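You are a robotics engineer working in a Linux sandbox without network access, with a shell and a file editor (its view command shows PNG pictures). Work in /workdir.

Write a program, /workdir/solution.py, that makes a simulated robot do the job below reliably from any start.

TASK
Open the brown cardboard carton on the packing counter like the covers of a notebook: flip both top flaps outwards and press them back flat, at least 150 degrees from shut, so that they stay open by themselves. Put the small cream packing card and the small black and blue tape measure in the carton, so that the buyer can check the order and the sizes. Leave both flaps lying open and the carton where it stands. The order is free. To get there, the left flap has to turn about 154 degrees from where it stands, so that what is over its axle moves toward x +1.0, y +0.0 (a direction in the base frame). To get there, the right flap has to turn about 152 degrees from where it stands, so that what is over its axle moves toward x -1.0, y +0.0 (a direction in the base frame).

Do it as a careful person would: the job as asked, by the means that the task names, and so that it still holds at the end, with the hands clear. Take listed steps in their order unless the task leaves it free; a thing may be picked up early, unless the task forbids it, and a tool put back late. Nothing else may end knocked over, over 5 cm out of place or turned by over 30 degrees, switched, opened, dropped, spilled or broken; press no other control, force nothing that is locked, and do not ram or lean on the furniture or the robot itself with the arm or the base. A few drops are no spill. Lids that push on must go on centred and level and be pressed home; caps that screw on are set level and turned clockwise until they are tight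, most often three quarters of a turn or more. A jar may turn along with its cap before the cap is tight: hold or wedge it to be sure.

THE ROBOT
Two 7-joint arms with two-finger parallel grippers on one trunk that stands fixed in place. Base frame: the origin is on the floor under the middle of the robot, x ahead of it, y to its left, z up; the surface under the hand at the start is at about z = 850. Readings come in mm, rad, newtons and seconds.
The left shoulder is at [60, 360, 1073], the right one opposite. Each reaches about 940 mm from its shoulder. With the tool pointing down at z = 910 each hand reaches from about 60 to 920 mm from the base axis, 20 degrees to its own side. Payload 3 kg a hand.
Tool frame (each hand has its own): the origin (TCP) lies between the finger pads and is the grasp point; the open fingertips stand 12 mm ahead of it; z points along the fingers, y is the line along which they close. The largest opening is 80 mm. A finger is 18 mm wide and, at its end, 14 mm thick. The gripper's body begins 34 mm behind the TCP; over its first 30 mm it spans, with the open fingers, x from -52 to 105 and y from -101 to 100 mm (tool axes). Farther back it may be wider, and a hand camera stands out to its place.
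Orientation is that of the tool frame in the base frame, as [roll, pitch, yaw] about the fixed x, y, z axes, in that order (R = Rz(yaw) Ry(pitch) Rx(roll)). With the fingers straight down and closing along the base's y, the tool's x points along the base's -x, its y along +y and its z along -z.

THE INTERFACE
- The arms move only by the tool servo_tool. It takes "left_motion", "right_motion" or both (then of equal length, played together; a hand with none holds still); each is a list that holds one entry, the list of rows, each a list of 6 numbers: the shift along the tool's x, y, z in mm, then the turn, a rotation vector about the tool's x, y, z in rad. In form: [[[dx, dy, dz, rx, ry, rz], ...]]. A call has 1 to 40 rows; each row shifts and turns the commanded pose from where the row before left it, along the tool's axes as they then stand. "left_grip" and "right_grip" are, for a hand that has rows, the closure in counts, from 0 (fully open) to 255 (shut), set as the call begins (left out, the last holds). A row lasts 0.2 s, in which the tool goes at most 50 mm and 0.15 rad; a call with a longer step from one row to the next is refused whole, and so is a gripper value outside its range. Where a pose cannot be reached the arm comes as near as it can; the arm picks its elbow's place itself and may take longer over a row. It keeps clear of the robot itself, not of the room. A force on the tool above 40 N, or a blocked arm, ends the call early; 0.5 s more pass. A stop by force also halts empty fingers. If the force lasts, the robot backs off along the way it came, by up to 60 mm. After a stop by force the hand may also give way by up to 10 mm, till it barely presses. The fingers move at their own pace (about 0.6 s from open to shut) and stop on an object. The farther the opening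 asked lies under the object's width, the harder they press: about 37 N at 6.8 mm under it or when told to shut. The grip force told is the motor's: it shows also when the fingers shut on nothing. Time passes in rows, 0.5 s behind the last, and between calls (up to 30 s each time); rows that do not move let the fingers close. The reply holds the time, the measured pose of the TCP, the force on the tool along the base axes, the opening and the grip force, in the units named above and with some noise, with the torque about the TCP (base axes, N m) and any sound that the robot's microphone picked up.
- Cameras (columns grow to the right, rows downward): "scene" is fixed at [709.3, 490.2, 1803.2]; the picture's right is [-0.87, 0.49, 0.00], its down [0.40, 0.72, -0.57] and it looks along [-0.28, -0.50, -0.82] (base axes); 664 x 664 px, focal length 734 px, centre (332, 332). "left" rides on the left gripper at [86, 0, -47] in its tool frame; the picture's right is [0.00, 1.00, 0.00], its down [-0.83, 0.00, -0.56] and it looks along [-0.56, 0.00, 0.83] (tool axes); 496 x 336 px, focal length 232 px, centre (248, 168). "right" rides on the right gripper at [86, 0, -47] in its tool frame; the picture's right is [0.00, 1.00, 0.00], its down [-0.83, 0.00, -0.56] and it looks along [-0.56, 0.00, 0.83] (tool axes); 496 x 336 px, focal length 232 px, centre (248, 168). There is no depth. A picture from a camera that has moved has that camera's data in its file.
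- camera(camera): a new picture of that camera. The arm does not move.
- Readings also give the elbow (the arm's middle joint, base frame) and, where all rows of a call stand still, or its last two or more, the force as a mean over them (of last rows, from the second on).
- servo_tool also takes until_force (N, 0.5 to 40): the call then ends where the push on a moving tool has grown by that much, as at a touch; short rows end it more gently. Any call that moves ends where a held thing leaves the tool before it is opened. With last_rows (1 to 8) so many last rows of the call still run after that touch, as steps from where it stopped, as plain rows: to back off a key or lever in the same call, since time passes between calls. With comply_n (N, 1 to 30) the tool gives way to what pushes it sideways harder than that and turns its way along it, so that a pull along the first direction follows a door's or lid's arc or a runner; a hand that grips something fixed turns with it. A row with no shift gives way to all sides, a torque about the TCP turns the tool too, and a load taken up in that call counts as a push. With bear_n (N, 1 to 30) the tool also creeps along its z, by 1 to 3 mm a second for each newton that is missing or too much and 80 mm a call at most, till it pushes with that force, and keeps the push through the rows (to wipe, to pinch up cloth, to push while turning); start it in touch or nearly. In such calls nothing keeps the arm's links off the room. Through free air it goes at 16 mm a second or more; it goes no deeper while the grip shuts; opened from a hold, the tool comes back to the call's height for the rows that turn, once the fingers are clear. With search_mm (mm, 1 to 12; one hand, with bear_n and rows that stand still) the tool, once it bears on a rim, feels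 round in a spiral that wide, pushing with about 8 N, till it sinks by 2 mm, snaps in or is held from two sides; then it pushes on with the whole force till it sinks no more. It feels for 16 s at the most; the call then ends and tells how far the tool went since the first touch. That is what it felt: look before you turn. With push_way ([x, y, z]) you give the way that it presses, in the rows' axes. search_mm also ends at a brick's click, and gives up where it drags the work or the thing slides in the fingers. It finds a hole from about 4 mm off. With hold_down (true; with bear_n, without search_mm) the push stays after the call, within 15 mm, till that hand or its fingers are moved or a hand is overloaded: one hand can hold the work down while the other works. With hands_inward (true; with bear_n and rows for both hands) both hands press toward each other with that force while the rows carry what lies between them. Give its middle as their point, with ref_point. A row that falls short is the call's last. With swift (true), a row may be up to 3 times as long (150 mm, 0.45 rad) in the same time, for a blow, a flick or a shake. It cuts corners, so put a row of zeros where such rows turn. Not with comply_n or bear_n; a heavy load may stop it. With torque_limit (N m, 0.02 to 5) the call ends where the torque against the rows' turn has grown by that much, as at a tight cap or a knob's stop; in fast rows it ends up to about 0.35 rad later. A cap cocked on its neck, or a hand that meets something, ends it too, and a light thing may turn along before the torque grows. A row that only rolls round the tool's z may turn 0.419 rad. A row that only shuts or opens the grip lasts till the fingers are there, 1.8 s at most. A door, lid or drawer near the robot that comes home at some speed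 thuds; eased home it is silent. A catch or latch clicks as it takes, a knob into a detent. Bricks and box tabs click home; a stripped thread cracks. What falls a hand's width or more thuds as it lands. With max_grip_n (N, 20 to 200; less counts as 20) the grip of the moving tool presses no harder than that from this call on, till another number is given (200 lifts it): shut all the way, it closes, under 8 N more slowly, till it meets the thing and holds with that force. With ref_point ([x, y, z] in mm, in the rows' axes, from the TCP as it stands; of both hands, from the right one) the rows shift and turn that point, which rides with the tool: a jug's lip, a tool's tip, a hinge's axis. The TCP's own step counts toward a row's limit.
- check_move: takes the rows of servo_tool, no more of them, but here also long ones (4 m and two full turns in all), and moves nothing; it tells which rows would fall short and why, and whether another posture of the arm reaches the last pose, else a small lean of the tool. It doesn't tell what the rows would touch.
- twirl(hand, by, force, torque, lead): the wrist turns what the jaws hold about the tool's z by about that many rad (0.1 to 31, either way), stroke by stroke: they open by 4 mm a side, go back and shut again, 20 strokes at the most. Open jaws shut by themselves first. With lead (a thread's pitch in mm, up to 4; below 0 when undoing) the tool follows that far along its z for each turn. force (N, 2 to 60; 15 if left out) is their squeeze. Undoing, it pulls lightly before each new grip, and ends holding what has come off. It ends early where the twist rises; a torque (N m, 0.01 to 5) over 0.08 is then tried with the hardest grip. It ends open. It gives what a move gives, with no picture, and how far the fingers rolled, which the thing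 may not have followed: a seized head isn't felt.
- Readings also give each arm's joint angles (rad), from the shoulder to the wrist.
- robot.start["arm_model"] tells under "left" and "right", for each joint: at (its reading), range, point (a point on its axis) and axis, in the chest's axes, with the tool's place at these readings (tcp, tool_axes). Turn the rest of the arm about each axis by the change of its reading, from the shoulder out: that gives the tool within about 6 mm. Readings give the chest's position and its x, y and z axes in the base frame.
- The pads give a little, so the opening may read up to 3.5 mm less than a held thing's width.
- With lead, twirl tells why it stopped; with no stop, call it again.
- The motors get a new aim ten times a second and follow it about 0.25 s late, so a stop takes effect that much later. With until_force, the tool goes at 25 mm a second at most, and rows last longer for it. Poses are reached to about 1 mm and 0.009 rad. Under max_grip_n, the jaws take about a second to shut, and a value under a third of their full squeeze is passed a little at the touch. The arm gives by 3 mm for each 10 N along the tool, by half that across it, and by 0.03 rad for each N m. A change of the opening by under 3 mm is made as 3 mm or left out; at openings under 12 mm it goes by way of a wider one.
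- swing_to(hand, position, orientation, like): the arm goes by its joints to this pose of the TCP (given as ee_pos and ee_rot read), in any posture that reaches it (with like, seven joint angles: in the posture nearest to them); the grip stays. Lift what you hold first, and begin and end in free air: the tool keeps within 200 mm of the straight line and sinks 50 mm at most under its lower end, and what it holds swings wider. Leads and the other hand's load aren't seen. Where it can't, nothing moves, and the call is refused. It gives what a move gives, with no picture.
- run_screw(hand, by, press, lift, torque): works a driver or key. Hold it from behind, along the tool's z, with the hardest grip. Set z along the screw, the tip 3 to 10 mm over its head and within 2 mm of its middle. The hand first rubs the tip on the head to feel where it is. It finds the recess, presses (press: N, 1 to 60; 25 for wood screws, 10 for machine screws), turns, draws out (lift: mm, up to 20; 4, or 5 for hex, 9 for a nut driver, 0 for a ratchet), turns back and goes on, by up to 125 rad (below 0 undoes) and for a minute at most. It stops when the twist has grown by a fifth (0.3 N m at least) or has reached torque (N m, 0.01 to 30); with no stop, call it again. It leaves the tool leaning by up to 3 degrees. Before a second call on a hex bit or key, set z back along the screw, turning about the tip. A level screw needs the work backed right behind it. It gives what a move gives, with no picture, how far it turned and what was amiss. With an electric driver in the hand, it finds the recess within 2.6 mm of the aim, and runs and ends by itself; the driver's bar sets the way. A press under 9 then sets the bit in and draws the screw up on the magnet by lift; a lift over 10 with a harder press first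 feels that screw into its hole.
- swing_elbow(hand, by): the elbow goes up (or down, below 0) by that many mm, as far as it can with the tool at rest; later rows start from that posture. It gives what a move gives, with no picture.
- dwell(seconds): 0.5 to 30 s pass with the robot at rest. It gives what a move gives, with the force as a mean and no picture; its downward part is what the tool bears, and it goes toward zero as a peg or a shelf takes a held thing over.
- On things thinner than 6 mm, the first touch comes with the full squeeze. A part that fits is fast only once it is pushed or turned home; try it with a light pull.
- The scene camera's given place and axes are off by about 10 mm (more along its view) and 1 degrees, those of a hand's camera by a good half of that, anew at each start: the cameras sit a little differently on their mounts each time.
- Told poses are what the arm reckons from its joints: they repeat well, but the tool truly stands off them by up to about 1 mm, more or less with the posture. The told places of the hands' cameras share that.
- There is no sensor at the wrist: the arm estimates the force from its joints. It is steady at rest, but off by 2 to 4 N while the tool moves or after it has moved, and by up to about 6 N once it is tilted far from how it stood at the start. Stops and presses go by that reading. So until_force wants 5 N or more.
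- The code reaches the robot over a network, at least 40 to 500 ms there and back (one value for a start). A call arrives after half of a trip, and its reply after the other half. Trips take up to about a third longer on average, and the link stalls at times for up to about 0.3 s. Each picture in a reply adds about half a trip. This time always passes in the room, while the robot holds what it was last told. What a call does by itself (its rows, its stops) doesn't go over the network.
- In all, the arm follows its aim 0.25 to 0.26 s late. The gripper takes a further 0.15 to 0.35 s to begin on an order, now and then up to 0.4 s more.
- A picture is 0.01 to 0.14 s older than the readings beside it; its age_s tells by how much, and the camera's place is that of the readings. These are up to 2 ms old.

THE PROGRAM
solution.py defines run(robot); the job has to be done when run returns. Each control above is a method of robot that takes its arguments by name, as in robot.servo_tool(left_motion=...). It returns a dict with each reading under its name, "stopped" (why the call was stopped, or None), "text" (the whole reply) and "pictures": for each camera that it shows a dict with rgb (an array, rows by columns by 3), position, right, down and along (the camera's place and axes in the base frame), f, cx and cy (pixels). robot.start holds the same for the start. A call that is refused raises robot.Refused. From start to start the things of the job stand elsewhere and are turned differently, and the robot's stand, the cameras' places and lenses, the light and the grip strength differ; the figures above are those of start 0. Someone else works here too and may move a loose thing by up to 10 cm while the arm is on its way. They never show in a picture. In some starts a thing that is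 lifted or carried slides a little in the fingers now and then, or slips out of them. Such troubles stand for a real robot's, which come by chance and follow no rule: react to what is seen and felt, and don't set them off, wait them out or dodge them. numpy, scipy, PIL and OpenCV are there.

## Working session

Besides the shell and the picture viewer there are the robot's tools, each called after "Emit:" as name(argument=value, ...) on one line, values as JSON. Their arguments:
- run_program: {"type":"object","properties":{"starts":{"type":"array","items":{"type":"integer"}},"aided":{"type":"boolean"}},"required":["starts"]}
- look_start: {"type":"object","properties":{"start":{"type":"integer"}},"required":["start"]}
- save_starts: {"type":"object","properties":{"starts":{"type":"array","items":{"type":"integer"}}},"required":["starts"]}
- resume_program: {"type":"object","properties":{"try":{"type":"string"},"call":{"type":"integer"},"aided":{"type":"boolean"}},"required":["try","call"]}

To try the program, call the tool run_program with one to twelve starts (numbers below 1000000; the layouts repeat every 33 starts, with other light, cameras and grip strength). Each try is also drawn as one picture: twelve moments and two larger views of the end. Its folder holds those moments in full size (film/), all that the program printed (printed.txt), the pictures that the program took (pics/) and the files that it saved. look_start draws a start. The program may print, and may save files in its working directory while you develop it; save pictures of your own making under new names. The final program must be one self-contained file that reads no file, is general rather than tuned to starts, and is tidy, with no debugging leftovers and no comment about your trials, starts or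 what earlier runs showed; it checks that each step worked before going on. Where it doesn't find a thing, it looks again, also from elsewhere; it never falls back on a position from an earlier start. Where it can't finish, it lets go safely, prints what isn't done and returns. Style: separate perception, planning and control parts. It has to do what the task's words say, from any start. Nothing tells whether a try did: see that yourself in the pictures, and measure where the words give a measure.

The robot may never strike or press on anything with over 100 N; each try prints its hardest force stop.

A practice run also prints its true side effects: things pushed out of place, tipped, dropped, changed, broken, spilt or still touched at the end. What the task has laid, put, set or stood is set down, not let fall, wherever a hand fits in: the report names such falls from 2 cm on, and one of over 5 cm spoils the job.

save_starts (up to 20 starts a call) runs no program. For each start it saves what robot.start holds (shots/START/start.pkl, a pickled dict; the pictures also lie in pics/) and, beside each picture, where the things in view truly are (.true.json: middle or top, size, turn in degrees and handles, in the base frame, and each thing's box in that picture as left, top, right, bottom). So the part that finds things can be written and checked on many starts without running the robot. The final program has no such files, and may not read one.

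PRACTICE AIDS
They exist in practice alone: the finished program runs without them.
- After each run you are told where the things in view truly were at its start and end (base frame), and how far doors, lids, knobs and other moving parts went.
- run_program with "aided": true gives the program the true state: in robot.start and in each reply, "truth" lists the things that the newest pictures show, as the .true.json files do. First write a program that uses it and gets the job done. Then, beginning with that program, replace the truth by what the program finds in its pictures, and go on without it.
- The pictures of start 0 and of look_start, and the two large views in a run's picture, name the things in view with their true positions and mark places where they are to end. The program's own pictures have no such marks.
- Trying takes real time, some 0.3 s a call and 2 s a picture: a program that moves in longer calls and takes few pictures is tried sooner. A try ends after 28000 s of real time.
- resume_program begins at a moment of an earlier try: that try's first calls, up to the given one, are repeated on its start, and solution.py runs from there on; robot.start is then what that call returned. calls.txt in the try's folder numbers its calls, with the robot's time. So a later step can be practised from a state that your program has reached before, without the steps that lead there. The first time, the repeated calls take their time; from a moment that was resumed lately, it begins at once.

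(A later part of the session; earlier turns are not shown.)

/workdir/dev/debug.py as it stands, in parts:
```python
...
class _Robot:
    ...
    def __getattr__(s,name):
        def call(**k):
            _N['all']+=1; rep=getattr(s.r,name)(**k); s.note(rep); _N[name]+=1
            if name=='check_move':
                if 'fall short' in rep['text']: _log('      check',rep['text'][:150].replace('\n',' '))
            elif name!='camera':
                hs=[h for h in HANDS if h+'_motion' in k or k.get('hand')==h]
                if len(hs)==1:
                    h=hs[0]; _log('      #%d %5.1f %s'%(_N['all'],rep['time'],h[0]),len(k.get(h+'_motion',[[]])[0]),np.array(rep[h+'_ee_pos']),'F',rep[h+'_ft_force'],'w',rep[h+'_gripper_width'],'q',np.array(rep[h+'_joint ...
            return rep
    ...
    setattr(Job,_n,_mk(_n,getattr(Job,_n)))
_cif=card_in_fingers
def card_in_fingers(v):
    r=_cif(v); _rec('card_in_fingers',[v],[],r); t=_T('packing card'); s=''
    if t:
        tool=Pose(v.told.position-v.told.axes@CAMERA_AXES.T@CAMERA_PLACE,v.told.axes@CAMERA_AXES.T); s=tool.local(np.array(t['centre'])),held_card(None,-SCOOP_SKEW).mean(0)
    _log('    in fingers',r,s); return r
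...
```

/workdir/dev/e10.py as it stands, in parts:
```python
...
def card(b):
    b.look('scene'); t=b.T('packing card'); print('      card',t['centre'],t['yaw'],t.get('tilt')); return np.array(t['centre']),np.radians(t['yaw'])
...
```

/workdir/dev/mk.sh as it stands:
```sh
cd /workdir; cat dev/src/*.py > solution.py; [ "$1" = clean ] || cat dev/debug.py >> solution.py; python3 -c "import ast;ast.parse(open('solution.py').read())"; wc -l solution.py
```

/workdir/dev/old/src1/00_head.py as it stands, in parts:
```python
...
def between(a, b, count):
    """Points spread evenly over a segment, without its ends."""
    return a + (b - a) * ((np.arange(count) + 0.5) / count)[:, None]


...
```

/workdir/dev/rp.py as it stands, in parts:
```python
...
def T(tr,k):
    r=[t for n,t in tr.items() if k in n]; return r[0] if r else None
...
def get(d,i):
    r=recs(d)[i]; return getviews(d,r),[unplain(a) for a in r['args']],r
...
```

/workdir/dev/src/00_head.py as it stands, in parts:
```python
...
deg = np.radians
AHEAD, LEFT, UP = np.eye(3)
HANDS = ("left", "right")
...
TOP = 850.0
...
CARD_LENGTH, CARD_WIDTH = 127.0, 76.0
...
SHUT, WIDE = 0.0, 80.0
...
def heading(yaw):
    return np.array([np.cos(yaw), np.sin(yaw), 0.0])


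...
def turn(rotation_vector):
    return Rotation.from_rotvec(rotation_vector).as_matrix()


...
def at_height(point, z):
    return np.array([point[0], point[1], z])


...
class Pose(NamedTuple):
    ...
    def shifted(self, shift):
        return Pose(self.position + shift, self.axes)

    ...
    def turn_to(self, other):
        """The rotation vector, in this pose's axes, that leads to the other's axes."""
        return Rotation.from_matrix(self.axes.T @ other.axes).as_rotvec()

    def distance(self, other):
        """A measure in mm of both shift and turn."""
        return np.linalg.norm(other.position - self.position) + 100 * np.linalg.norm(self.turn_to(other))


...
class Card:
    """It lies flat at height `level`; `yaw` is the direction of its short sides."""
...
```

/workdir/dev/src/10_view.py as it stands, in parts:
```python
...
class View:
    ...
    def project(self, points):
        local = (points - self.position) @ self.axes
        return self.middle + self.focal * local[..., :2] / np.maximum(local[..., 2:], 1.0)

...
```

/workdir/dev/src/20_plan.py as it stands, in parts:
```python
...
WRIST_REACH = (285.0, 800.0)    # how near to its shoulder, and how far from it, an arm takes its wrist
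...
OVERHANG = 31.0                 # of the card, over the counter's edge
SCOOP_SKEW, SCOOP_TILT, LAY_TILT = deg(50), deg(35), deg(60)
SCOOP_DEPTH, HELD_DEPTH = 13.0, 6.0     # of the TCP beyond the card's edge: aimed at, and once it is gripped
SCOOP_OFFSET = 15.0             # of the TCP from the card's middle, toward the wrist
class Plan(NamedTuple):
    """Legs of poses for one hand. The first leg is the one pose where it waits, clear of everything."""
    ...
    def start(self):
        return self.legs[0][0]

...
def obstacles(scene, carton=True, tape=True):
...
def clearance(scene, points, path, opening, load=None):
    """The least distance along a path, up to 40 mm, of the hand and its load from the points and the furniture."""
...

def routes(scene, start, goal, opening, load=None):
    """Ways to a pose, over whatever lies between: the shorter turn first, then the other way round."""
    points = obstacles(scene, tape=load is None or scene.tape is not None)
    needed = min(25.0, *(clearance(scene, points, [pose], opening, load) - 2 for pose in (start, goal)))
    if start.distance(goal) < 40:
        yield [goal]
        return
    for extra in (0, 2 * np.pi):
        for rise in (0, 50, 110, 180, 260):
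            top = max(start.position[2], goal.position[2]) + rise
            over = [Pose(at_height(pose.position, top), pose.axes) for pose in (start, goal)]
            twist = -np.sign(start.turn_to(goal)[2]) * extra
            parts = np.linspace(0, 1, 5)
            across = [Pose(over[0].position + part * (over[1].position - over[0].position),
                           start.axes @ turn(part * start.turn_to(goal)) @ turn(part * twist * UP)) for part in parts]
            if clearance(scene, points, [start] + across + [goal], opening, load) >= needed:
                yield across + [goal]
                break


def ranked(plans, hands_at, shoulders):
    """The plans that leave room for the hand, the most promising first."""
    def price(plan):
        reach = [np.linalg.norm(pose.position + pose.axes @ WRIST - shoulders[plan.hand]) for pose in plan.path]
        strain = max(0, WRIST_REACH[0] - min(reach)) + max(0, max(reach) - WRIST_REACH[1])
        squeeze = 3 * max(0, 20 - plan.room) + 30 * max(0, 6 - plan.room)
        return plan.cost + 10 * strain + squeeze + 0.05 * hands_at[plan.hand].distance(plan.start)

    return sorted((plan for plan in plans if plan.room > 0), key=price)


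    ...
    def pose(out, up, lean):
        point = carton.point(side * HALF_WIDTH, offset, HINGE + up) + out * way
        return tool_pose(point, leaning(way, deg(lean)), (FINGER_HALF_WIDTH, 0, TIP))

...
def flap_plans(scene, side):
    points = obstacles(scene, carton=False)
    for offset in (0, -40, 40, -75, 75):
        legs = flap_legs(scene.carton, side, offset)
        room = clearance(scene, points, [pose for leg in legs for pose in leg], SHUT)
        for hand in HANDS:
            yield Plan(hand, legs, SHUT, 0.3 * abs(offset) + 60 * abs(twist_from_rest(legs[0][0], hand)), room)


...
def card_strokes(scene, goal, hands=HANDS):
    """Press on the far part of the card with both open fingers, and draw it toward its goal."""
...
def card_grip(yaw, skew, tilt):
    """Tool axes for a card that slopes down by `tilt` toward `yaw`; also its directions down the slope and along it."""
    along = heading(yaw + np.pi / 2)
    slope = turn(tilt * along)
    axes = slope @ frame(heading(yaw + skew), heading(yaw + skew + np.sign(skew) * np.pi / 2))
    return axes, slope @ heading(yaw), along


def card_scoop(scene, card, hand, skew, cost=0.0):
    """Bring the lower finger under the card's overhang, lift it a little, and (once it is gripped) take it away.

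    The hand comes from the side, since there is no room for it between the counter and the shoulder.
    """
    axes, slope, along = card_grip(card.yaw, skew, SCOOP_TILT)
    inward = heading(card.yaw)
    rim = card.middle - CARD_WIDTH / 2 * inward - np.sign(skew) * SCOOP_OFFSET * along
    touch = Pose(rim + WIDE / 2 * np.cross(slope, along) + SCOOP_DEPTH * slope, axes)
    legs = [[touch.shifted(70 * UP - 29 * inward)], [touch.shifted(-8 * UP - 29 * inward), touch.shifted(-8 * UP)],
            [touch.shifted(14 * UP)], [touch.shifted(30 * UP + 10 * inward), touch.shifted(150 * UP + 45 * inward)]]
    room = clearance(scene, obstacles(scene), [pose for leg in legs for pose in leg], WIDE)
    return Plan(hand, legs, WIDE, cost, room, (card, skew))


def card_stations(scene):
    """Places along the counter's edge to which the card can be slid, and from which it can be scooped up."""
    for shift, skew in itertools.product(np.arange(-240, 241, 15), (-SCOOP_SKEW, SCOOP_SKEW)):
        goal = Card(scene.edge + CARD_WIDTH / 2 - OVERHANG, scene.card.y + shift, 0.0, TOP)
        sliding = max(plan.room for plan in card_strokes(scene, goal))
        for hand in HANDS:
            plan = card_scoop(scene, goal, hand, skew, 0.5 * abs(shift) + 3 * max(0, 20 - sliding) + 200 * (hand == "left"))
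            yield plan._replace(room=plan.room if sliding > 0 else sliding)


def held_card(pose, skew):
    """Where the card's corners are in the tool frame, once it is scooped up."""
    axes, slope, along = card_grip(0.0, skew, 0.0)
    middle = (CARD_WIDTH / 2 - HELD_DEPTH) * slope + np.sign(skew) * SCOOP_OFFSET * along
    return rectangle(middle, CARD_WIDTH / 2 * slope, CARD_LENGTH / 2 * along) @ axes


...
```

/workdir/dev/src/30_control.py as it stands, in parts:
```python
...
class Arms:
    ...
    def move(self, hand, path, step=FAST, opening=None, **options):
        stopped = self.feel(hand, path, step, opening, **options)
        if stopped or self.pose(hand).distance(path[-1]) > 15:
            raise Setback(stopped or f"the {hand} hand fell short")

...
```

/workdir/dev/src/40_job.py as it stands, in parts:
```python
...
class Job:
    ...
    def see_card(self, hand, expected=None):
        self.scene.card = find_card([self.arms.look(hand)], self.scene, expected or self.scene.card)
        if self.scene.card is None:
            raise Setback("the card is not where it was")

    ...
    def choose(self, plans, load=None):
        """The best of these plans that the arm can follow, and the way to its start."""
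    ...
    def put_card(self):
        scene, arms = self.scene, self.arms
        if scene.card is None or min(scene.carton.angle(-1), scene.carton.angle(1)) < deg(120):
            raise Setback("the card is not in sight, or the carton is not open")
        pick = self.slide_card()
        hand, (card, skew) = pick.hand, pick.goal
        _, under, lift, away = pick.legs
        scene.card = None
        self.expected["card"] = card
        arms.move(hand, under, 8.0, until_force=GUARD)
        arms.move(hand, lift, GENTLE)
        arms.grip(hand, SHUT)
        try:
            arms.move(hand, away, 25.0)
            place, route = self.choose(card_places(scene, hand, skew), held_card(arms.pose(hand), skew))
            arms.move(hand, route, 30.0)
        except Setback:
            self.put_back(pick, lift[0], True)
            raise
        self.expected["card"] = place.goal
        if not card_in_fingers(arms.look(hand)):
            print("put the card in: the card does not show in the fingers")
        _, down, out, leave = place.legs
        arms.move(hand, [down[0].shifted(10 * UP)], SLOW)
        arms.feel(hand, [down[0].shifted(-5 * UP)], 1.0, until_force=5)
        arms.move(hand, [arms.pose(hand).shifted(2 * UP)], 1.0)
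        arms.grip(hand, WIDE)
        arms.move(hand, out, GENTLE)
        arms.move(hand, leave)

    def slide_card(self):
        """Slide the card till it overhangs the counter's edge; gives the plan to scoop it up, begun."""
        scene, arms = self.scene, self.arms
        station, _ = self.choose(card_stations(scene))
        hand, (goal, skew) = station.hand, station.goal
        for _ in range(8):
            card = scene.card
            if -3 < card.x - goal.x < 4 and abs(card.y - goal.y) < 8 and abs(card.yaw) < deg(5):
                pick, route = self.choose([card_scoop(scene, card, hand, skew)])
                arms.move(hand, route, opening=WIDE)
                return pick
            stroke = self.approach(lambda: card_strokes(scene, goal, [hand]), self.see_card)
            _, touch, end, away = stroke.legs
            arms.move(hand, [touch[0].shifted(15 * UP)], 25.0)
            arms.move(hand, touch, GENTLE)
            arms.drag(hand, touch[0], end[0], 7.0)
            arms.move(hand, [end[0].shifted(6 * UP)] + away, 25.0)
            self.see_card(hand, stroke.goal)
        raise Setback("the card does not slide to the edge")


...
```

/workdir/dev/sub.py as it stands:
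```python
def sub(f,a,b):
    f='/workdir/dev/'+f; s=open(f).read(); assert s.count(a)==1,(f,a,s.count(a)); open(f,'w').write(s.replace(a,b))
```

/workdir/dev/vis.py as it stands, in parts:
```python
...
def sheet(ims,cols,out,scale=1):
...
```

```bash
cd /workdir/dev; python3 - <<'E'
from sub import sub
s=open('src/20_plan.py').read()
a=s.index('def routes('); b=s.index('def ranked(')
s=s[:a]+'''def arch(start, goal, least_height, long_way):
    """The way from one pose to another that crosses at this height at least, turning the short or the long way."""
    begin, end = (at_height(pose.position, max(pose.position[2], least_height)) for pose in (start, goal))
    twist = start.turn_to(goal)
    roll = -np.sign(twist[2]) * 2 * np.pi * long_way * UP
    return [Pose(begin + part * (end - begin), start.axes @ turn(part * twist) @ turn(part * roll))
            for part in np.linspace(0, 1, 5)] + [goal]


def routes(scene, start, goal, opening, load=None):
    """The lowest ways to a pose that clear whatever lies between."""
    if start.distance(goal) < 40:
        yield [goal]
        return
    points = obstacles(scene)
    needed = min(25.0, *(clearance(scene, points, [pose], opening, load) - 2 for pose in (start, goal)))
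    for long_way in (False, True):
        for rise in (0, 40, 90, 150, 220, 300):
            route = arch(start, goal, min(start.position[2], goal.position[2]) + rise, long_way)
            if clearance(scene, points, [start] + route, opening, load) >= needed:
                yield route
                break


'''+s[b:]
a=s.index('def card_stations('); b=s.index('def held_card(')
s=s[:a]+'''def card_scoops(scene, card, hands=HANDS):
    """Bring the lower finger under the card's overhang, lift it a little, and (once it is gripped) take it away.

    The hand comes from the side where there is no room for it between the counter and the shoulder.
    """
    points, inward = obstacles(scene), heading(card.yaw)
    for skew in SCOOP_SKEWS:
        axes, slope, along = card_grip(card.yaw, skew, SCOOP_TILT)
        rim = card.middle - CARD_WIDTH / 2 * inward - np.sign(skew) * SCOOP_OFFSET * along
        touch = Pose(rim + WIDE / 2 * np.cross(slope, along) + SCOOP_DEPTH * slope, axes)
        under, away = touch.shifted(-7 * UP), touch.shifted(150 * UP + 45 * inward)
        legs = [[under.shifted(78 * UP - 34 * inward)], [under.shifted(-34 * inward), under],
                [touch.shifted(14 * UP)], [touch.shifted(30 * UP + 10 * inward), away]]
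        room = clearance(scene, points, [pose for leg in legs for pose in leg], WIDE)
        for hand in hands:
            yield Plan(hand, legs, WIDE, 200 * (hand == "left") + 20 * (skew < 0), room, (card, skew))


def card_stations(scene):
    """Places along the counter's edge to which the card can be slid, and from which it can be scooped up."""
    for shift in np.arange(-240, 241, 24):
        goal = Card(scene.edge + CARD_WIDTH / 2 - OVERHANG, scene.card.y + shift, 0.0, TOP)
        sliding = max(plan.room for plan in card_strokes(scene, goal))
        for plan in card_scoops(scene, goal) if sliding > 0 else ():
            yield plan._replace(cost=plan.cost + 0.3 * abs(shift) + 3 * max(0, 20 - sliding))


'''+s[b:]
a=s.index('def card_scoop('); b=s.index('def card_scoops(')
s=s[:a]+s[b:]
open('src/20_plan.py','w').write(s)
sub('src/20_plan.py','SCOOP_SKEW, SCOOP_TILT, LAY_TILT = deg(50), deg(35), deg(60)','SCOOP_SKEWS = deg([30, 40, 46, -30, -40, -46])\nSCOOP_TILT, LAY_TILT = deg(35), deg(60)')
sub('src/20_plan.py','def held_card(pose, skew)','def held_card(skew)')
sub('src/20_plan.py','''        strain = max(0, WRIST_REACH[0] - min(reach)) + max(0, max(reach) - WRIST_REACH[1])
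''','''        beyond = max(WRIST_REACH[0] - min(reach), max(reach) - WRIST_REACH[1])
        strain = max(0, beyond + 50) + 10 * max(0, beyond)
''')
sub('src/20_plan.py','plan.cost + 10 * strain','plan.cost + strain')
sub('src/20_plan.py','(0, -40, 40, -75, 75)','(0, -35, 35, -70, 70, -105, 105)')
sub('src/40_job.py','held_card(arms.pose(hand), skew)','held_card(skew)')
sub('src/40_job.py','''                pick, route = self.choose([card_scoop(scene, card, hand, skew)])
                arms.move(hand, route, opening=WIDE)
''','''                pick, route = self.choose(card_scoops(scene, card, [hand]))
                arms.move(hand, route, opening=WIDE)
                self.see_card(hand)
''')
sub('src/40_job.py','hand, (goal, skew) = station.hand, station.goal','hand, goal = station.hand, station.goal[0]')
sub('debug.py','held_card(None,-SCOOP_SKEW).mean(0)','held_card(_SK[-1]).mean(0)')
sub('debug.py','_cif=card_in_fingers','''_SK=[]; _hc=held_card
def held_card(s): _SK.append(s); return _hc(s)
_cif=card_in_fingers''')
sub('debug.py',"rep['text'][:150]","rep['text'].split('(',1)[-1][:90]")
E
cat > ls.py <<'E'
import sys,glob,re
for n in sys.argv[1:]:
  for d in sorted(glob.glob('/workdir/runs/'+n+'*')):
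    print('==',d.split('/')[-1]); chk=0
    for l in open(d+'/log.txt'):
        l=l.rstrip()
        if l.startswith('      check'): chk+=1; continue
        if l.startswith('      #'): continue
        m=re.search(r'(find_\w+) .*err \[(.*?)\]',l)
        if m:
            e=[abs(float(x)) for x in m[2].split()]
            bad=max(e[:2])>(3.5 if 'tape' not in l else 5) or e[-1]>(8 if 'tape' in l else 3)
            t=re.search(r'\[([^\[]*)\] err .* true (\S+) (\S+)',l)
            if t:
                a=sorted(map(float,t[1].split()[-2:])); b=sorted(map(float,t.groups()[1:])); bad|=max(abs(a[0]-b[0]),abs(a[1]-b[1]))>4
            if not bad: continue
        if l.startswith('take_stock'): continue
        if l.startswith('    plan'):
            c=float(re.search(r'cost (\S+)',l)[1]); r=float(re.search(r'room (\S+)',l)[1])
            if not chk and r>=10 and c<150: continue
        print(re.sub(r' +',' ',l)[:150],f'<{chk} checks failed>' if chk else ''); chk=0
E
sh mk.sh
```

```text
1404 solution.py
```

Emit:
run_program(starts=[0,2,8,19,23,29], aided=true)

```text
start 0: the program ran to its end; ended at 198 s after 116 calls; force stops 0; side effects: none; picture: runs/018_start0/film.png
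truly, at the start (base frame, mm): left flap middle [582.0, 100.0, 952.0], turned to 10.8 degrees (shut 0.0, open 170.0); right flap middle [458.0, 100.0, 954.0], turned to 12.9 degrees (shut 0.0, open 170.0); packing card middle [410.0, -320.0, 850.0], turned -90.0 degrees; unsealed red-marked Brivenn t-shirt carton middle [520.0, 100.0, 895.0], turned -180.0 degrees; tape measure middle [413.0, 384.0, 883.0], turned -16.0 degrees; rubber stamp middle [580.0, -230.0, 889.0], turned -90.0 degrees; lid middle [800.0, 200.0, 1060.0], turned -90.0 degrees; bagged t-shirt middle [518.0, 98.0, 917.0]; ink pad middle [760.0, -220.0, 858.0], turned -90.0 degrees
truly, at the end (base frame, mm): left flap middle [695.0, 99.0, 953.0], turned to 167.5 degrees (shut 0.0, open 170.0); right flap middle [345.0, 101.0, 955.0], turned to 165.6 degrees (shut 0.0, open 170.0); packing card middle [529.0, 85.0, 930.0], turned 11.0 degrees; unsealed red-marked Brivenn t-shirt carton middle [520.0, 100.0, 895.0], turned 180.0 degrees; tape measure middle [580.0, 206.0, 961.0], turned -4.0 degrees; rubber stamp middle [580.0, -230.0, 889.0], turned -90.0 degrees
truly, parts that move: left flap turns from 0 (shut) to 170 (open) degrees: 10.8 at the start, 10.8 to 167.5 on the way, 167.5 at the end; right flap turns from 0 (shut) to 170 (open) degrees: 12.9 at the start, -0 to 165.6 on the way, 165.6 at the end; cash box key turns from 0 (shut) to 90 (open) degrees: 0 at the start, 0 to 0 on the way, 0 at the end; cash box lid turns from 0 (shut) to 105 (open) degrees: -0 at the start, -0 to -0 on the way, -0 at the end; top packing counter drawer slides from 0 (shut) to 488 (open) mm: 0 at the start, 0 to 0 on the way, 0 at the end
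Done.

start 2: the program ran to its end; ended at 190 s after 129 calls; force stops 1, the hardest at 40 N; side effects: none; picture: runs/018_start2/film.png
truly, at the start (base frame, mm): left flap middle [582.0, 50.0, 952.0], turned to 10.8 degrees (shut 0.0, open 170.0); right flap middle [458.0, 50.0, 954.0], turned to 12.9 degrees (shut 0.0, open 170.0); packing card middle [410.0, -370.0, 850.0], turned -90.0 degrees; unsealed red-marked Brivenn t-shirt carton middle [520.0, 50.0, 895.0], turned -180.0 degrees; tape measure middle [469.0, 274.0, 883.0], turned 171.0 degrees; rubber stamp middle [580.0, -280.0, 889.0], turned -90.0 degrees; ink pad middle [760.0, -270.0, 858.0], turned -90.0 degrees; lid middle [800.0, 150.0, 1060.0], turned -90.0 degrees; bagged t-shirt middle [518.0, 48.0, 917.0]; tape dispenser middle [810.0, -70.0, 886.0], turned -90.0 degrees; bagged t-shirt middle [519.0, 51.0, 892.0]; bagged t-shirt middle [520.0, 53.0, 867.0]; cash box lid middle [741.0, -510.0, 913.0], turned to -0.0 degrees (shut 0.0, open 105.0)
truly, at the end (base frame, mm): left flap middle [694.0, 49.0, 953.0], turned to 167.5 degrees (shut 0.0, open 170.0); right flap middle [344.0, 52.0, 955.0], turned to 166.3 degrees (shut 0.0, open 170.0); packing card middle [534.0, 16.0, 930.0], turned -87.0 degrees; unsealed red-marked Brivenn t-shirt carton middle [519.0, 51.0, 895.0], turned 180.0 degrees; tape measure middle [578.0, 157.0, 961.0], turned 178.0 degrees; rubber stamp middle [580.0, -280.0, 889.0], turned -90.0 degrees
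truly, parts that move: left flap turns from 0 (shut) to 170 (open) degrees: 10.8 at the start, 10.8 to 167.5 on the way, 167.5 at the end; right flap turns from 0 (shut) to 170 (open) degrees: 12.9 at the start, 0 to 166.3 on the way, 166.3 at the end; cash box lid turns from 0 (shut) to 105 (open) degrees: -0 at the start, -0 to -0 on the way, -0 at the end; cash box key turns from 0 (shut) to 90 (open) degrees: 0 at the start, 0 to 0 on the way, 0 at the end; top packing counter drawer slides from 0 (shut) to 488 (open) mm: 0 at the start, 0 to 0 on the way, 0 at the end
put the card in: stopped in row 9 (right hand): the force on the tool passed its limit at 40 N (the readings are from after the stop); the commanded pose is now the measured one
Done.

start 8: the program ran to its end; ended at 182 s after 121 calls; force stops 0; side effects: none; picture: runs/018_start8/film.png
truly, at the start (base frame, mm): left flap middle [492.0, 30.0, 952.0], turned to 10.8 degrees (shut 0.0, open 170.0); right flap middle [406.0, 119.0, 954.0], turned to 12.9 degrees (shut 0.0, open 170.0); packing card middle [360.0, -370.0, 850.0], turned -90.0 degrees; unsealed red-marked Brivenn t-shirt carton middle [449.0, 74.0, 895.0], turned 134.0 degrees; tape measure middle [640.0, 385.0, 883.0], turned -116.0 degrees; lid middle [750.0, 150.0, 1060.0], turned -90.0 degrees; bagged t-shirt middle [446.0, 74.0, 917.0]; bagged t-shirt middle [449.0, 75.0, 892.0]; bagged t-shirt middle [451.0, 76.0, 867.0]; rubber stamp middle [530.0, -280.0, 889.0], turned -90.0 degrees; water bottle middle [750.0, 150.0, 956.0], turned -90.0 degrees; ink pad middle [710.0, -270.0, 858.0], turned -90.0 degrees; tumbler middle [750.0, 270.0, 896.0], turned -90.0 degrees; tape dispenser middle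 [760.0, -70.0, 886.0], turned -90.0 degrees
truly, at the end (base frame, mm): left flap middle [569.0, -53.0, 954.0], turned to 166.9 degrees (shut 0.0, open 170.0); right flap middle [329.0, 201.0, 955.0], turned to 165.9 degrees (shut 0.0, open 170.0); packing card middle [414.0, 33.0, 930.0], turned -6.0 degrees; unsealed red-marked Brivenn t-shirt carton middle [449.0, 74.0, 895.0], turned 133.0 degrees; tape measure middle [551.0, 90.0, 961.0], turned -140.0 degrees
truly, parts that move: left flap turns from 0 (shut) to 170 (open) degrees: 10.8 at the start, 10.8 to 166.9 on the way, 166.9 at the end; right flap turns from 0 (shut) to 170 (open) degrees: 12.9 at the start, -0 to 165.9 on the way, 165.9 at the end; cash box key turns from 0 (shut) to 90 (open) degrees: 0 at the start, 0 to 0 on the way, 0 at the end; cash box lid turns from 0 (shut) to 105 (open) degrees: -0 at the start, -0 to -0 on the way, -0 at the end; top packing counter drawer slides from 0 (shut) to 488 (open) mm: 0 at the start, 0 to 0 on the way, 0 at the end; iron heat dial turns from 0 (shut) to 270 (open) degrees: 0 at the start, 0 to 0 on the way, 0 at the end
Done.

start 19: the program ran to its end; ended at 137 s after 131 calls; force stops 0; side effects: none; picture: runs/018_start19/film.png
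truly, at the start (base frame, mm): left flap middle [754.0, 123.0, 952.0], turned to 10.8 degrees (shut 0.0, open 170.0); right flap middle [633.0, 95.0, 954.0], turned to 12.9 degrees (shut 0.0, open 170.0); packing card middle [560.0, -320.0, 850.0], turned -90.0 degrees; unsealed red-marked Brivenn t-shirt carton middle [694.0, 109.0, 895.0], turned -167.0 degrees; tape measure middle [519.0, 441.0, 883.0], turned -16.0 degrees; bagged t-shirt middle [693.0, 107.0, 917.0]; bagged t-shirt middle [693.0, 109.0, 892.0]; bagged t-shirt middle [694.0, 112.0, 867.0]
truly, at the end (base frame, mm): left flap middle [872.0, 152.0, 957.0], turned to 164.2 degrees (shut 0.0, open 170.0); right flap middle [644.0, 96.0, 941.0], turned to -0.0 degrees (shut 0.0, open 170.0); packing card middle [560.0, -320.0, 850.0], turned -90.0 degrees; unsealed red-marked Brivenn t-shirt carton middle [703.0, 110.0, 895.0], turned -166.0 degrees; tape measure middle [733.0, 222.0, 961.0], turned 14.0 degrees
truly, parts that move: left flap turns from 0 (shut) to 170 (open) degrees: 10.8 at the start, 10.1 to 164.2 on the way, 164.2 at the end; right flap turns from 0 (shut) to 170 (open) degrees: 12.9 at the start, -0 to 12.9 on the way, -0 at the end; top packing counter drawer slides from 0 (shut) to 488 (open) mm: 0 at the start, 0 to 0 on the way, 0 at the end
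open the near flap: there is no room for the hand, or no arm reaches
open the near flap: there is no room for the hand, or no arm reaches
open the near flap: there is no room for the hand, or no arm reaches
open the near flap: there is no room for the hand, or no arm reaches
open the near flap: there is no room for the hand, or no arm reaches
put the card in: the card is not in sight, or the carton is not open
put the card in: the card is not in sight, or the carton is not open
put the card in: the card is not in sight, or the carton is not open
put the card in: the card is not in sight, or the carton is not open
put the card in: the card is not in sight, or the carton is not open
Not done: open the near flap, put the card in

start 23: the program ran to its end; ended at 116 s after 129 calls; force stops 0; side effects: none; picture: runs/018_start23/film.png
truly, at the start (base frame, mm): left flap middle [727.0, -15.0, 952.0], turned to 10.8 degrees (shut 0.0, open 170.0); right flap middle [669.0, 95.0, 954.0], turned to 12.9 degrees (shut 0.0, open 170.0); packing card middle [610.0, -420.0, 850.0], turned -90.0 degrees; unsealed red-marked Brivenn t-shirt carton middle [698.0, 40.0, 895.0], turned 118.0 degrees; tape measure middle [807.0, 304.0, 883.0], turned -58.0 degrees; bagged t-shirt middle [695.0, 41.0, 917.0]; bagged t-shirt middle [698.0, 41.0, 892.0]; bagged t-shirt middle [701.0, 41.0, 867.0]
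truly, at the end (base frame, mm): left flap middle [785.0, -119.0, 956.0], turned to 165.1 degrees (shut 0.0, open 170.0); right flap middle [672.0, 88.0, 941.0], turned to -0.0 degrees (shut 0.0, open 170.0); packing card middle [610.0, -420.0, 850.0], turned -90.0 degrees; unsealed red-marked Brivenn t-shirt carton middle [701.0, 35.0, 895.0], turned 118.0 degrees; tape measure middle [637.0, -66.0, 961.0], turned -62.0 degrees
truly, parts that move: left flap turns from 0 (shut) to 170 (open) degrees: 10.8 at the start, 10.3 to 165.1 on the way, 165.1 at the end; right flap turns from 0 (shut) to 170 (open) degrees: 12.9 at the start, -0 to 12.9 on the way, -0 at the end; top packing counter drawer slides from 0 (shut) to 488 (open) mm: 0 at the start, 0 to 0 on the way, 0 at the end; cash box key turns from 0 (shut) to 90 (open) degrees: 0 at the start, 0 to 0 on the way, 0 at the end
open the near flap: there is no room for the hand, or no arm reaches
open the near flap: there is no room for the hand, or no arm reaches
open the near flap: there is no room for the hand, or no arm reaches
open the near flap: there is no room for the hand, or no arm reaches
open the near flap: there is no room for the hand, or no arm reaches
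put the card in: the card is not in sight, or the carton is not open
put the card in: the card is not in sight, or the carton is not open
put the card in: the card is not in sight, or the carton is not open
put the card in: the card is not in sight, or the carton is not open
put the card in: the card is not in sight, or the carton is not open
Not done: open the near flap, put the card in

start 29: the program ran to its end; ended at 194 s after 130 calls; force stops 0; side effects: none; picture: runs/018_start29/film.png
truly, at the start (base frame, mm): left flap middle [510.0, 8.0, 952.0], turned to 10.8 degrees (shut 0.0, open 170.0); right flap middle [387.0, 22.0, 954.0], turned to 12.9 degrees (shut 0.0, open 170.0); packing card middle [360.0, -370.0, 850.0], turned -90.0 degrees; unsealed red-marked Brivenn t-shirt carton middle [449.0, 15.0, 895.0], turned 173.0 degrees; tape measure middle [650.0, 270.0, 883.0], turned 29.0 degrees; lid middle [750.0, 150.0, 1060.0], turned -90.0 degrees; water bottle middle [750.0, 150.0, 956.0], turned -90.0 degrees; rubber stamp middle [530.0, -280.0, 889.0], turned -90.0 degrees; tumbler middle [750.0, 270.0, 896.0], turned -90.0 degrees; bagged t-shirt middle [447.0, 13.0, 917.0]; pen pot middle [760.0, 410.0, 899.0], turned -90.0 degrees; bagged t-shirt middle [448.0, 16.0, 892.0]; ink pad middle [710.0, -270.0, 858.0], turned -90.0 degrees
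truly, at the end (base frame, mm): left flap middle [623.0, -4.0, 954.0], turned to 167.1 degrees (shut 0.0, open 170.0); right flap middle [275.0, 35.0, 952.0], turned to 168.6 degrees (shut 0.0, open 170.0); packing card middle [280.0, -489.0, 850.0], turned -87.0 degrees; unsealed red-marked Brivenn t-shirt carton middle [449.0, 15.0, 895.0], turned 174.0 degrees; tape measure middle [401.0, 125.0, 962.0], turned -7.0 degrees; rubber stamp middle [530.0, -280.0, 889.0], turned -90.0 degrees
truly, parts that move: left flap turns from 0 (shut) to 170 (open) degrees: 10.8 at the start, 0.5 to 167.1 on the way, 167.1 at the end; right flap turns from 0 (shut) to 170 (open) degrees: 12.9 at the start, 12.9 to 168.6 on the way, 168.6 at the end; cash box key turns from 0 (shut) to 90 (open) degrees: 0 at the start, 0 to 0 on the way, 0 at the end; cash box lid turns from 0 (shut) to 105 (open) degrees: -0 at the start, -0 to -0 on the way, -0 at the end; top packing counter drawer slides from 0 (shut) to 488 (open) mm: 0 at the start, 0 to 0 on the way, 0 at the end; right packing counter door turns from 0 (shut) to 108 (open) degrees: 0 at the start, 0 to 0 on the way, 0 at the end
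put the card in: there is no room for the hand, or no arm reaches
put the card in: there is no room for the hand, or no arm reaches
put the card in: there is no room for the hand, or no arm reaches
put the card in: there is no room for the hand, or no arm reaches
put the card in: there is no room for the hand, or no arm reaches
Not done: put the card in
```

```bash
cd /workdir; python3 dev/ls.py 018 | awk '!s[$0]++ || /^(==|open|put)/' | cut -c1-140 | head -110; grep -B8 -A3 'passed its limit' runs/018_start2/log.txt | cut -c1-190 | head -14
```

```text
== 018_start0
open_flap 1 
put_tape 
 plan left [413.2 384.8 971. ] z [-0.0, 0.0, -1.0] cost 18 room 6 open 54 0.6s 
open_flap -1 
 [13] find_carton 1 [524. 100.7 0. 159. 1.3] err [2. 0.7 0. ] true 166.3 -0.0 0.1s 
put_card 
 in fingers True (array([ 0.8, -0.9, 30.7]), array([-3. , 0. , 35.2])) 
 card before [521.0, 83.0, 964.0] 60 [930.0, 999.0] 
 card after [530.0, 85.0, 945.0] 23 [929.0, 961.0] 
END {'all': 114, 'servo_tool': 65, 'camera': 31, 'check_move': 20} 347s 
== 018_start19
open_flap 1 
 plan left [ 686.5 70.2 1077. ] z [0.49, 0.11, -0.87] cost 189 room 15 open 0 12.2s <2 checks failed>
 plan left [ 684.6 68.9 1075.8] z [0.49, 0.11, -0.87] cost 190 room 16 open 0 0.9s 
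put_tape 
open_flap -1 
 SETBACK there is no room for the hand, or no arm reaches <12 checks failed>
open_flap -1 
open_flap -1 
open_flap -1 
open_flap -1 
put_card 
 SETBACK the card is not in sight, or the carton is not open 
put_card 
put_card 
put_card 
put_card 
END {'all': 131, 'servo_tool': 26, 'camera': 36, 'check_move': 69} 260s 
== 018_start2
open_flap 1 
put_tape 
 [9] find_tape 2 [574.4 163.6 962.5] 173 True err [-3.6 5.6 1.5 -5.5] 0.0s 
open_flap -1 
 [13] find_tape 2 [572.4 163.6 962.5] 171 True err [-4.6 5.6 1.5 -6.5] 0.0s 
put_card 
 plan right [ 411.2 -368.6 978.4] z [-0.26, 0.0, -0.97] cost 44 room 5 open 80 0.5s 
 plan right [ 411.3 -369.6 978.4] z [-0.26, -0.0, -0.97] cost 44 room 4 open 80 0.8s 
 SETBACK stopped in row 9 (right hand): the force on the tool passed its limit at 40 N (the readings are from after the stop); the commanded
 [17] find_tape 2 [573.1 163.8 962.5] 170 True err [-3.9 5.8 1.5 -6.7] 0.1s 
put_card 
 plan right [ 262.5 -473.6 946.8] z [0.57, 0.72, -0.4] cost 40 room 5 open 80 2.2s 
 plan right [ 478.1 -435.1 978.4] z [-0.26, 0.01, -0.97] cost 16 room 5 open 80 0.5s 
 plan right [ 482.2 -435.7 979.4] z [-0.5, 0.0, -0.87] cost 0 room 4 open 80 0.4s 
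 plan right [ 482. -436.1 979.4] z [-0.5, 0.01, -0.87] cost 0 room 4 open 80 0.4s 
 [21] find_card 1 [ 329.4 -452.7 850.5] -1 err [-3.6 1.3 0.5 0.2] 0.1s 
 [23] find_card 1 [ 303.1 -457.2 850.5] 1 err [-3.9 0.8 0.5 -0.1] 0.0s 
 plan right [ 265. -472.7 946.8] z [0.56, 0.73, -0.4] cost 0 room 4 open 80 0.3s 
 [24] find_card 1 [ 306.3 -454. 850.5] 1 err [-0.7 4. 0.5 0.2] 0.0s 
 in fingers True (array([-13.5, 0.9, 35.8]), array([-12.6, 0. , 33. ])) 
 card before [563.0, 17.0, 963.0] 60 [928.0, 999.0] 
 card after [543.0, 17.0, 951.0] 35 [928.0, 974.0] 
END {'all': 127, 'servo_tool': 73, 'camera': 33, 'check_move': 23} 361s 
== 018_start23
open_flap 1 
put_tape 
open_flap -1 
open_flap -1 
open_flap -1 
open_flap -1 
open_flap -1 
put_card 
put_card 
put_card 
put_card 
put_card 
END {'all': 129, 'servo_tool': 26, 'camera': 36, 'check_move': 67} 253s 
== 018_start29
open_flap -1 
put_tape 
open_flap 1 
 [11] find_carton 1 [446. 16.2 -6.8 1.5 162.3] err [-1. 0.2 0.2] true 0.5 167.1 0.1s 
put_card 
 plan right [ 365. -370.9 978.4] z [-0.26, 0.0, -0.97] cost 44 room 5 open 80 0.4s 
 plan right [ 364.9 -370.5 978.4] z [-0.26, -0.0, -0.97] cost 44 room 5 open 80 0.5s 
 plan right [ 291. -489.2 976.5] z [-0.0, -0.0, -1.0] cost 59 room 8 open 80 0.8s 
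 SETBACK there is no room for the hand, or no arm reaches <1 checks failed>
put_card 
 plan right [ 289.9 -488.9 976.5] z [-0.0, -0.0, -1.0] cost 59 room 9 open 80 0.8s 
put_card 
 plan right [ 289.9 -488.5 976.5] z [-0.0, -0.0, -1.0] cost 59 room 9 open 80 0.8s 
put_card 
 plan right [ 290. -489. 976.5] z [-0.0, -0.0, -1.0] cost 59 room 9 open 80 0.7s 
put_card 
 plan right [ 290. -489.4 976.5] z [-0.0, -0.0, -1.0] cost 59 room 6 open 80 1.1s 
END {'all': 130, 'servo_tool': 62, 'camera': 36, 'check_move': 32} 315s 
== 018_start8
open_flap 1 
put_tape 
open_flap -1 
 [13] find_tape 2 None 0.2s 
put_card 
 plan right [ 311.7 -251.3 978.4] z [-0.26, -0.01, -0.97] cost 44 room 6 open 80 0.4s 
 plan right [ 311.6 -251.9 978.4] z [-0.26, -0.01, -0.97] cost 44 room 7 open 80 0.4s 
 plan right [ 272. -177.7 978.4] z [-0.26, -0.01, -0.97] cost 44 room 8 open 80 0.4s 
 plan right [ 271.8 -177.5 978.4] z [-0.26, -0.01, -0.97] cost 44 room 8 open 80 0.4s 
 in fingers True (array([ 1.5, 0.2, 30.9]), array([-3. , 0. , 35.2])) 
 card before [424.0, 65.0, 965.0] 60 [930.0, 1000.0] 
 card after [421.0, 46.0, 952.0] 36 [929.0, 974.0] 
 [24] find_tape 2 None 0.3s 
END {'all': 119, 'servo_tool': 70, 'camera': 31, 'check_move': 20} 363s 
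    plan right [ 411.2 -368.6  978.4] z [-0.26, 0.0, -0.97] cost 44 room 5 open 80 0.5s
      #67 105.2 r 14 [ 411.6 -369.9  978.1] F [1.0, -0.6, -1.3] w 79.9 q [ 0.2 -0.3 -0.2  2.6 -0.1  1.1  0. ] ez 1398.0 
    [15] find_card 1 [ 406.9 -369.6  850.5] 0  err [-3.1  0.4  0.5  0.1] 0.0s
    plan right [ 411.3 -369.6  978.4] z [-0.26, -0.0, -0.97] cost 44 room 4 open 80 0.8s
      #70 106.3 r 1 [ 411.2 -368.6  979.1] F [0.1, -0.7, -1.4] w 79.9 q [ 0.2 -0.3 -0.2  2.6 -0.1  1.1  0. ] ez 1398.1 
      #71 107.7 r 4 [ 410.3 -370.3  883.2] F [0.4, -0.2, -0.7] w 79.9 q [ 0.2 -0.1 -0.2  2.7 -0.   0.8  0. ] ez 1394.9 
      #72 108.9 r 3 [ 412.  -369.3  868.2] F [0.8, 0.0, -0.3] w 79.9 q [ 0.2 -0.  -0.2  2.7 -0.   0.7 -0. ] ez 1392.0 
      #73 110.7 r 6 [ 411.8 -369.4  863.8] F [-1.7, -0.2, 5.3] w 79.9 q [ 0.2 -0.  -0.2  2.7 -0.   0.7 -0. ] ez 1391.0 
      #74 112.9 r 28 [ 389.1 -414.3  864.1] F [0.2, -0.5, -1.3] w 79.9 q [ 0.1 -0.1 -0.3  2.8 -0.1  0.7 -0.1] ez 1395.2 stopped in row 9 (right hand): the force on the tool passed its limit 
  SETBACK stopped in row 9 (right hand): the force on the tool passed its limit at 40 N (the readings are from after the stop); the commanded pose is now the measured one
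      #75 114.9 r 7 [ 394.3 -414.3  943.3] F [1.6, -0.9, -1.7] w 79.9 q [ 0.1 -0.3 -0.3  2.7 -0.1  1.  -0. ] ez 1397.9 
      #77 118.3 r 14 [ 431.5 -246.  1294.8] F [0.3, -1.0, -2.3] w 79.9 q [ 0.4 -0.5 -0.1  2.   0.   1.7 -0.6] ez 1392.0 
      #78 120.1 r 3 [ 431.5 -246.2 1294.7] F [0.2, -1.1, -2.3] w 0.0 q [ 0.4 -0.5 -0.1  2.   0.   1.7 -0.6] ez 1392.0 
```

```bash
cd /workdir; cat > dev/t4.py <<'E'
exec(open('/workdir/dev/rp.py').read())
ims=[]
for d,ids in (('018_start2',(15,19,24)),('018_start29',(16,17))):
  for i in ids:
    vs,a,r=get(d,i); sc=a[0]
    v=vs[-1]; im=np.clip(v.rgb,0,255).astype(np.uint8)
    if r['fn']=='find_card':
        for p in v.project(sc.clutter).astype(int):
            if 0<=p[0]<496 and 0<=p[1]<336: im[p[1]:p[1]+2,p[0]:p[0]+2]=(0,255,0)
    print(i,r['fn'],r['res'],T(r['truth'],'packing card')['centre'])
    ims.append(im)
vis.sheet(ims,3,'a.png',0.9)
E
python3 dev/t4.py; grep -A12 'open_flap -1' runs/018_start19/log.txt | head -14 | cut -c1-150;  grep -A12 'open_flap -1' runs/018_start23/log.txt | head -14 | cut -c1-150
```

```text
15 find_card ('Card', {'x': np.float64(360.4811702141366), 'y': np.float64(-370.5630680430725), 'yaw': np.float64(0.003985564085033921), 'level': 850.0}) [360.0, -370.0, 850.0]
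19 find_tape ('Tape', {'x': np.float64(400.7882870989653), 'y': np.float64(126.83971646727794), 'yaw': np.float64(-0.18935089471883265), 'level': 929.0, 'upright': True}) [280.0, -489.0, 850.0]
24 find_card ('Card', {'x': np.float64(279.94127472848703), 'y': np.float64(-489.00714842380626), 'yaw': np.float64(0.045901488715184735), 'level': 850.0}) [280.0, -489.0, 850.0]
16 find_card ('Card', {'x': np.float64(281.0596320180663), 'y': np.float64(-489.74889793728096), 'yaw': np.float64(0.05630993828158126), 'level': 850.0}) [280.0, -489.0, 850.0]
17 find_card ('Card', {'x': np.float64(280.71958712572257), 'y': np.float64(-489.5974149286302), 'yaw': np.float64(0.05801734118190738), 'level': 850.0}) [280.0, -489.0, 850.0]
open_flap -1
      check row 5: the arm is stretched; short by 70.0 mm and 0.192 rad; another posture of the arm re
      check row 4: joint 7 at its end (1 is at the shoulder); short by 23.0 mm and 0.262 rad; another 
      check row 5: the arm is stretched; short by 99.0 mm and 0.279 rad; another posture of the arm re
      check row 4: joint 7 at its end (1 is at the shoulder); short by 26.0 mm and 0.279 rad; another 
      check row 5: the arm is stretched; short by 128.0 mm and 0.332 rad; another posture of the arm r
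      check row 4: joint 7 at its end (1 is at the shoulder); short by 30.0 mm and 0.297 rad; another 
      check row 4: the arm is stretched; short by 46.0 mm and 0.105 rad; another posture of the arm re
      check row 4: joint 7 at its end (1 is at the shoulder); short by 49.0 mm and 0.716 rad; another 
      check row 4: the arm is stretched; short by 54.0 mm and 0.14 rad; another posture of the arm rea
      check row 4: joint 7 at its end (1 is at the shoulder); short by 54.0 mm and 0.768 rad; another 
      check row 4: the arm is stretched; short by 62.0 mm and 0.122 rad; another posture of the arm re
      check row 4: joint 7 at its end (1 is at the shoulder); short by 59.0 mm and 0.785 rad; another 
--
open_flap -1
      check row 5: the arm is stretched; short by 10.0 mm and 0.035 rad; another posture of the arm re
      check row 5: joint 7 at its end (1 is at the shoulder); short by 71.0 mm and 0.716 rad; another 
      check row 5: the arm is stretched; short by 103.0 mm and 0.471 rad; no clear posture reaches the
      check row 5: joint 7 at its end (1 is at the shoulder); short by 98.0 mm and 0.908 rad; no clear
      check row 5: the arm is stretched; short by 90.0 mm and 0.122 rad; another posture of the arm re
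      check row 4: joint 7 at its end (1 is at the shoulder); short by 85.0 mm and 1.204 rad; another 
      check row 5: the arm is stretched; short by 110.0 mm and 0.157 rad; another posture of the arm r
      check row 4: joint 7 at its end (1 is at the shoulder); short by 88.0 mm and 1.239 rad; another 
      check row 4: the arm is stretched; short by 42.0 mm and 0.192 rad; no clear posture reaches the 
      check row 4: the arm is stretched; short by 31.0 mm and 0.279 rad; no clear posture reaches the 
      check row 4: the arm is stretched; short by 21.0 mm and 0.035 rad; another posture of the arm re
      check row 4: joint 7 at its end (1 is at the shoulder); short by 91.0 mm and 1.257 rad; another 
--
```

View /workdir/dev/a.png

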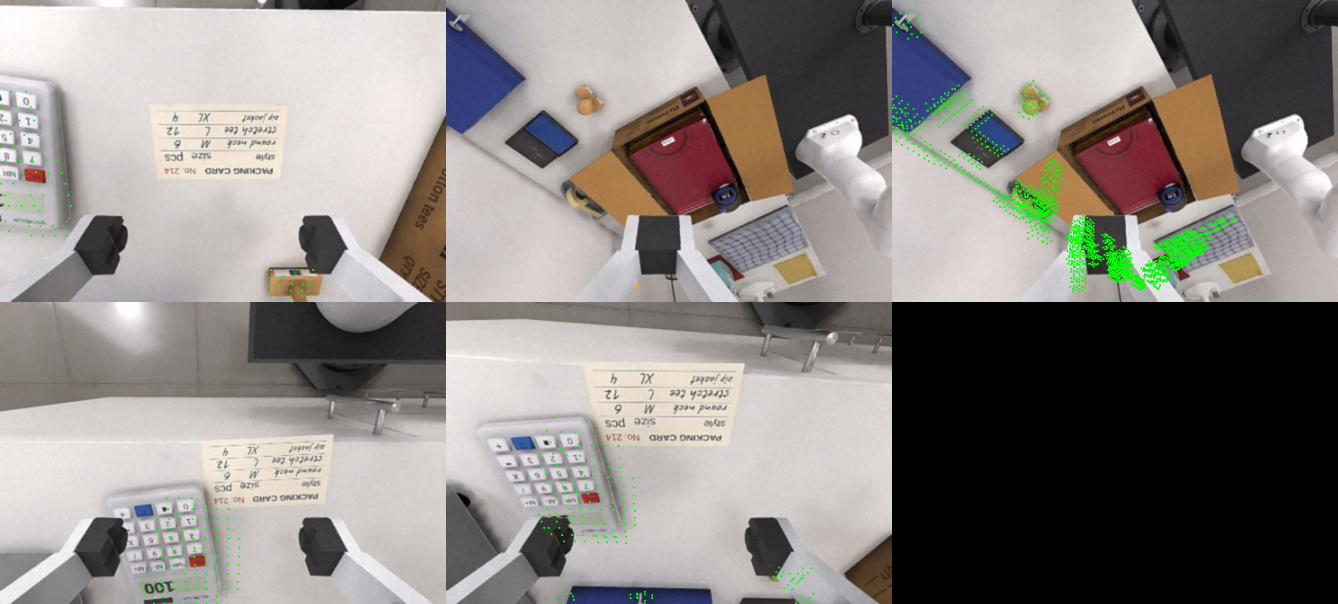

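```bash
cd /workdir; sed -i "s#^def rundir.*#def rundir(n): return n if os.path.isdir(n) else '../runs/'+n#" dev/rp.py; cat > dev/t4.py <<'E'
exec(open('/workdir/dev/rp.py').read())
ims=[]
for d,ids in (('018_start2',(14,15,18,19,21,24)),):
  for i in ids:
    vs,a,r=get(d,i); sc=a[0]
    v=vs[-1]; im=np.clip(v.rgb,0,255).astype(np.uint8)
    for p in v.project(sc.clutter).astype(int):
        if 0<=p[0]<496 and 0<=p[1]<336: im[p[1]:p[1]+2,p[0]:p[0]+2]=(0,255,0)
    print(i,r['fn'],T(r['truth'],'packing card')['centre'],T(r['truth'],'packing card')['yaw'],T(r['truth'],'calcul') and T(r['truth'],'calcul'))
    ims.append(im)
vis.sheet(ims,3,'a.png',0.9)
E
python3 dev/t4.py | cut -c1-220; grep -A12 ' #74 ' runs/018_start2/log.txt | tail -8 | cut -c1-150
```

```text
14 find_card [410.0, -370.0, 850.0] -90.0 None
15 find_card [410.0, -370.0, 850.0] -90.0 {'name': 'calculator', 'centre': [420.0, -570.0, 860.0], 'size': [100.0, 145.0, 20.0], 'yaw': -98.0, 'tilt': 0, 'foot_top_z': [850.0, 870.0]}
18 find_card [463.0, -437.0, 850.0] -91.0 {'name': 'calculator', 'centre': [420.0, -570.0, 860.0], 'size': [100.0, 145.0, 20.0], 'yaw': -98.0, 'tilt': 0, 'foot_top_z': [850.0, 870.0]}
19 find_card [463.0, -437.0, 850.0] -91.0 {'name': 'calculator', 'centre': [420.0, -570.0, 860.0], 'size': [100.0, 145.0, 20.0], 'yaw': -98.0, 'tilt': 0, 'foot_top_z': [850.0, 870.0]}
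21 find_card [333.0, -454.0, 850.0] -91.0 {'name': 'calculator', 'centre': [419.0, -573.0, 860.0], 'size': [100.0, 145.0, 20.0], 'yaw': -95.0, 'tilt': 0, 'foot_top_z': [850.0, 870.0]}
24 find_card [307.0, -458.0, 850.0] -89.0 {'name': 'calculator', 'centre': [419.0, -574.0, 860.0], 'size': [100.0, 145.0, 20.0], 'yaw': -94.0, 'tilt': 0, 'foot_top_z': [850.0, 870.0]}
take_stock
    [16] find_carton 2 [516.7  51.6  -0.6 167.8 167.1] err [-2.3  0.6 -0.6] true 167.4 166.2 0.1s
    [17] find_tape 2 [573.1 163.8 962.5] 170 True err [-3.9  5.8  1.5 -6.7] 0.1s
    [18] find_card 2 [ 459.7 -434.6  850.5] -2  err [-3.3  2.4  0.5 -0.7] 0.1s
put_card
    plan right [ 262.5 -473.6  946.8] z [0.57, 0.72, -0.4] cost 40 room 5 open 80 2.2s
    plan right [ 478.1 -435.1  978.4] z [-0.26, 0.01, -0.97] cost 16 room 5 open 80 0.5s
      #83 126.1 r 14 [ 478.2 -436.5  979.1] F [1.3, -0.9, -0.6] w 79.9 q [ 0.1 -0.1 -0.3  2.4 -0.1  1.1 -0.1] ez 1395.0 
```

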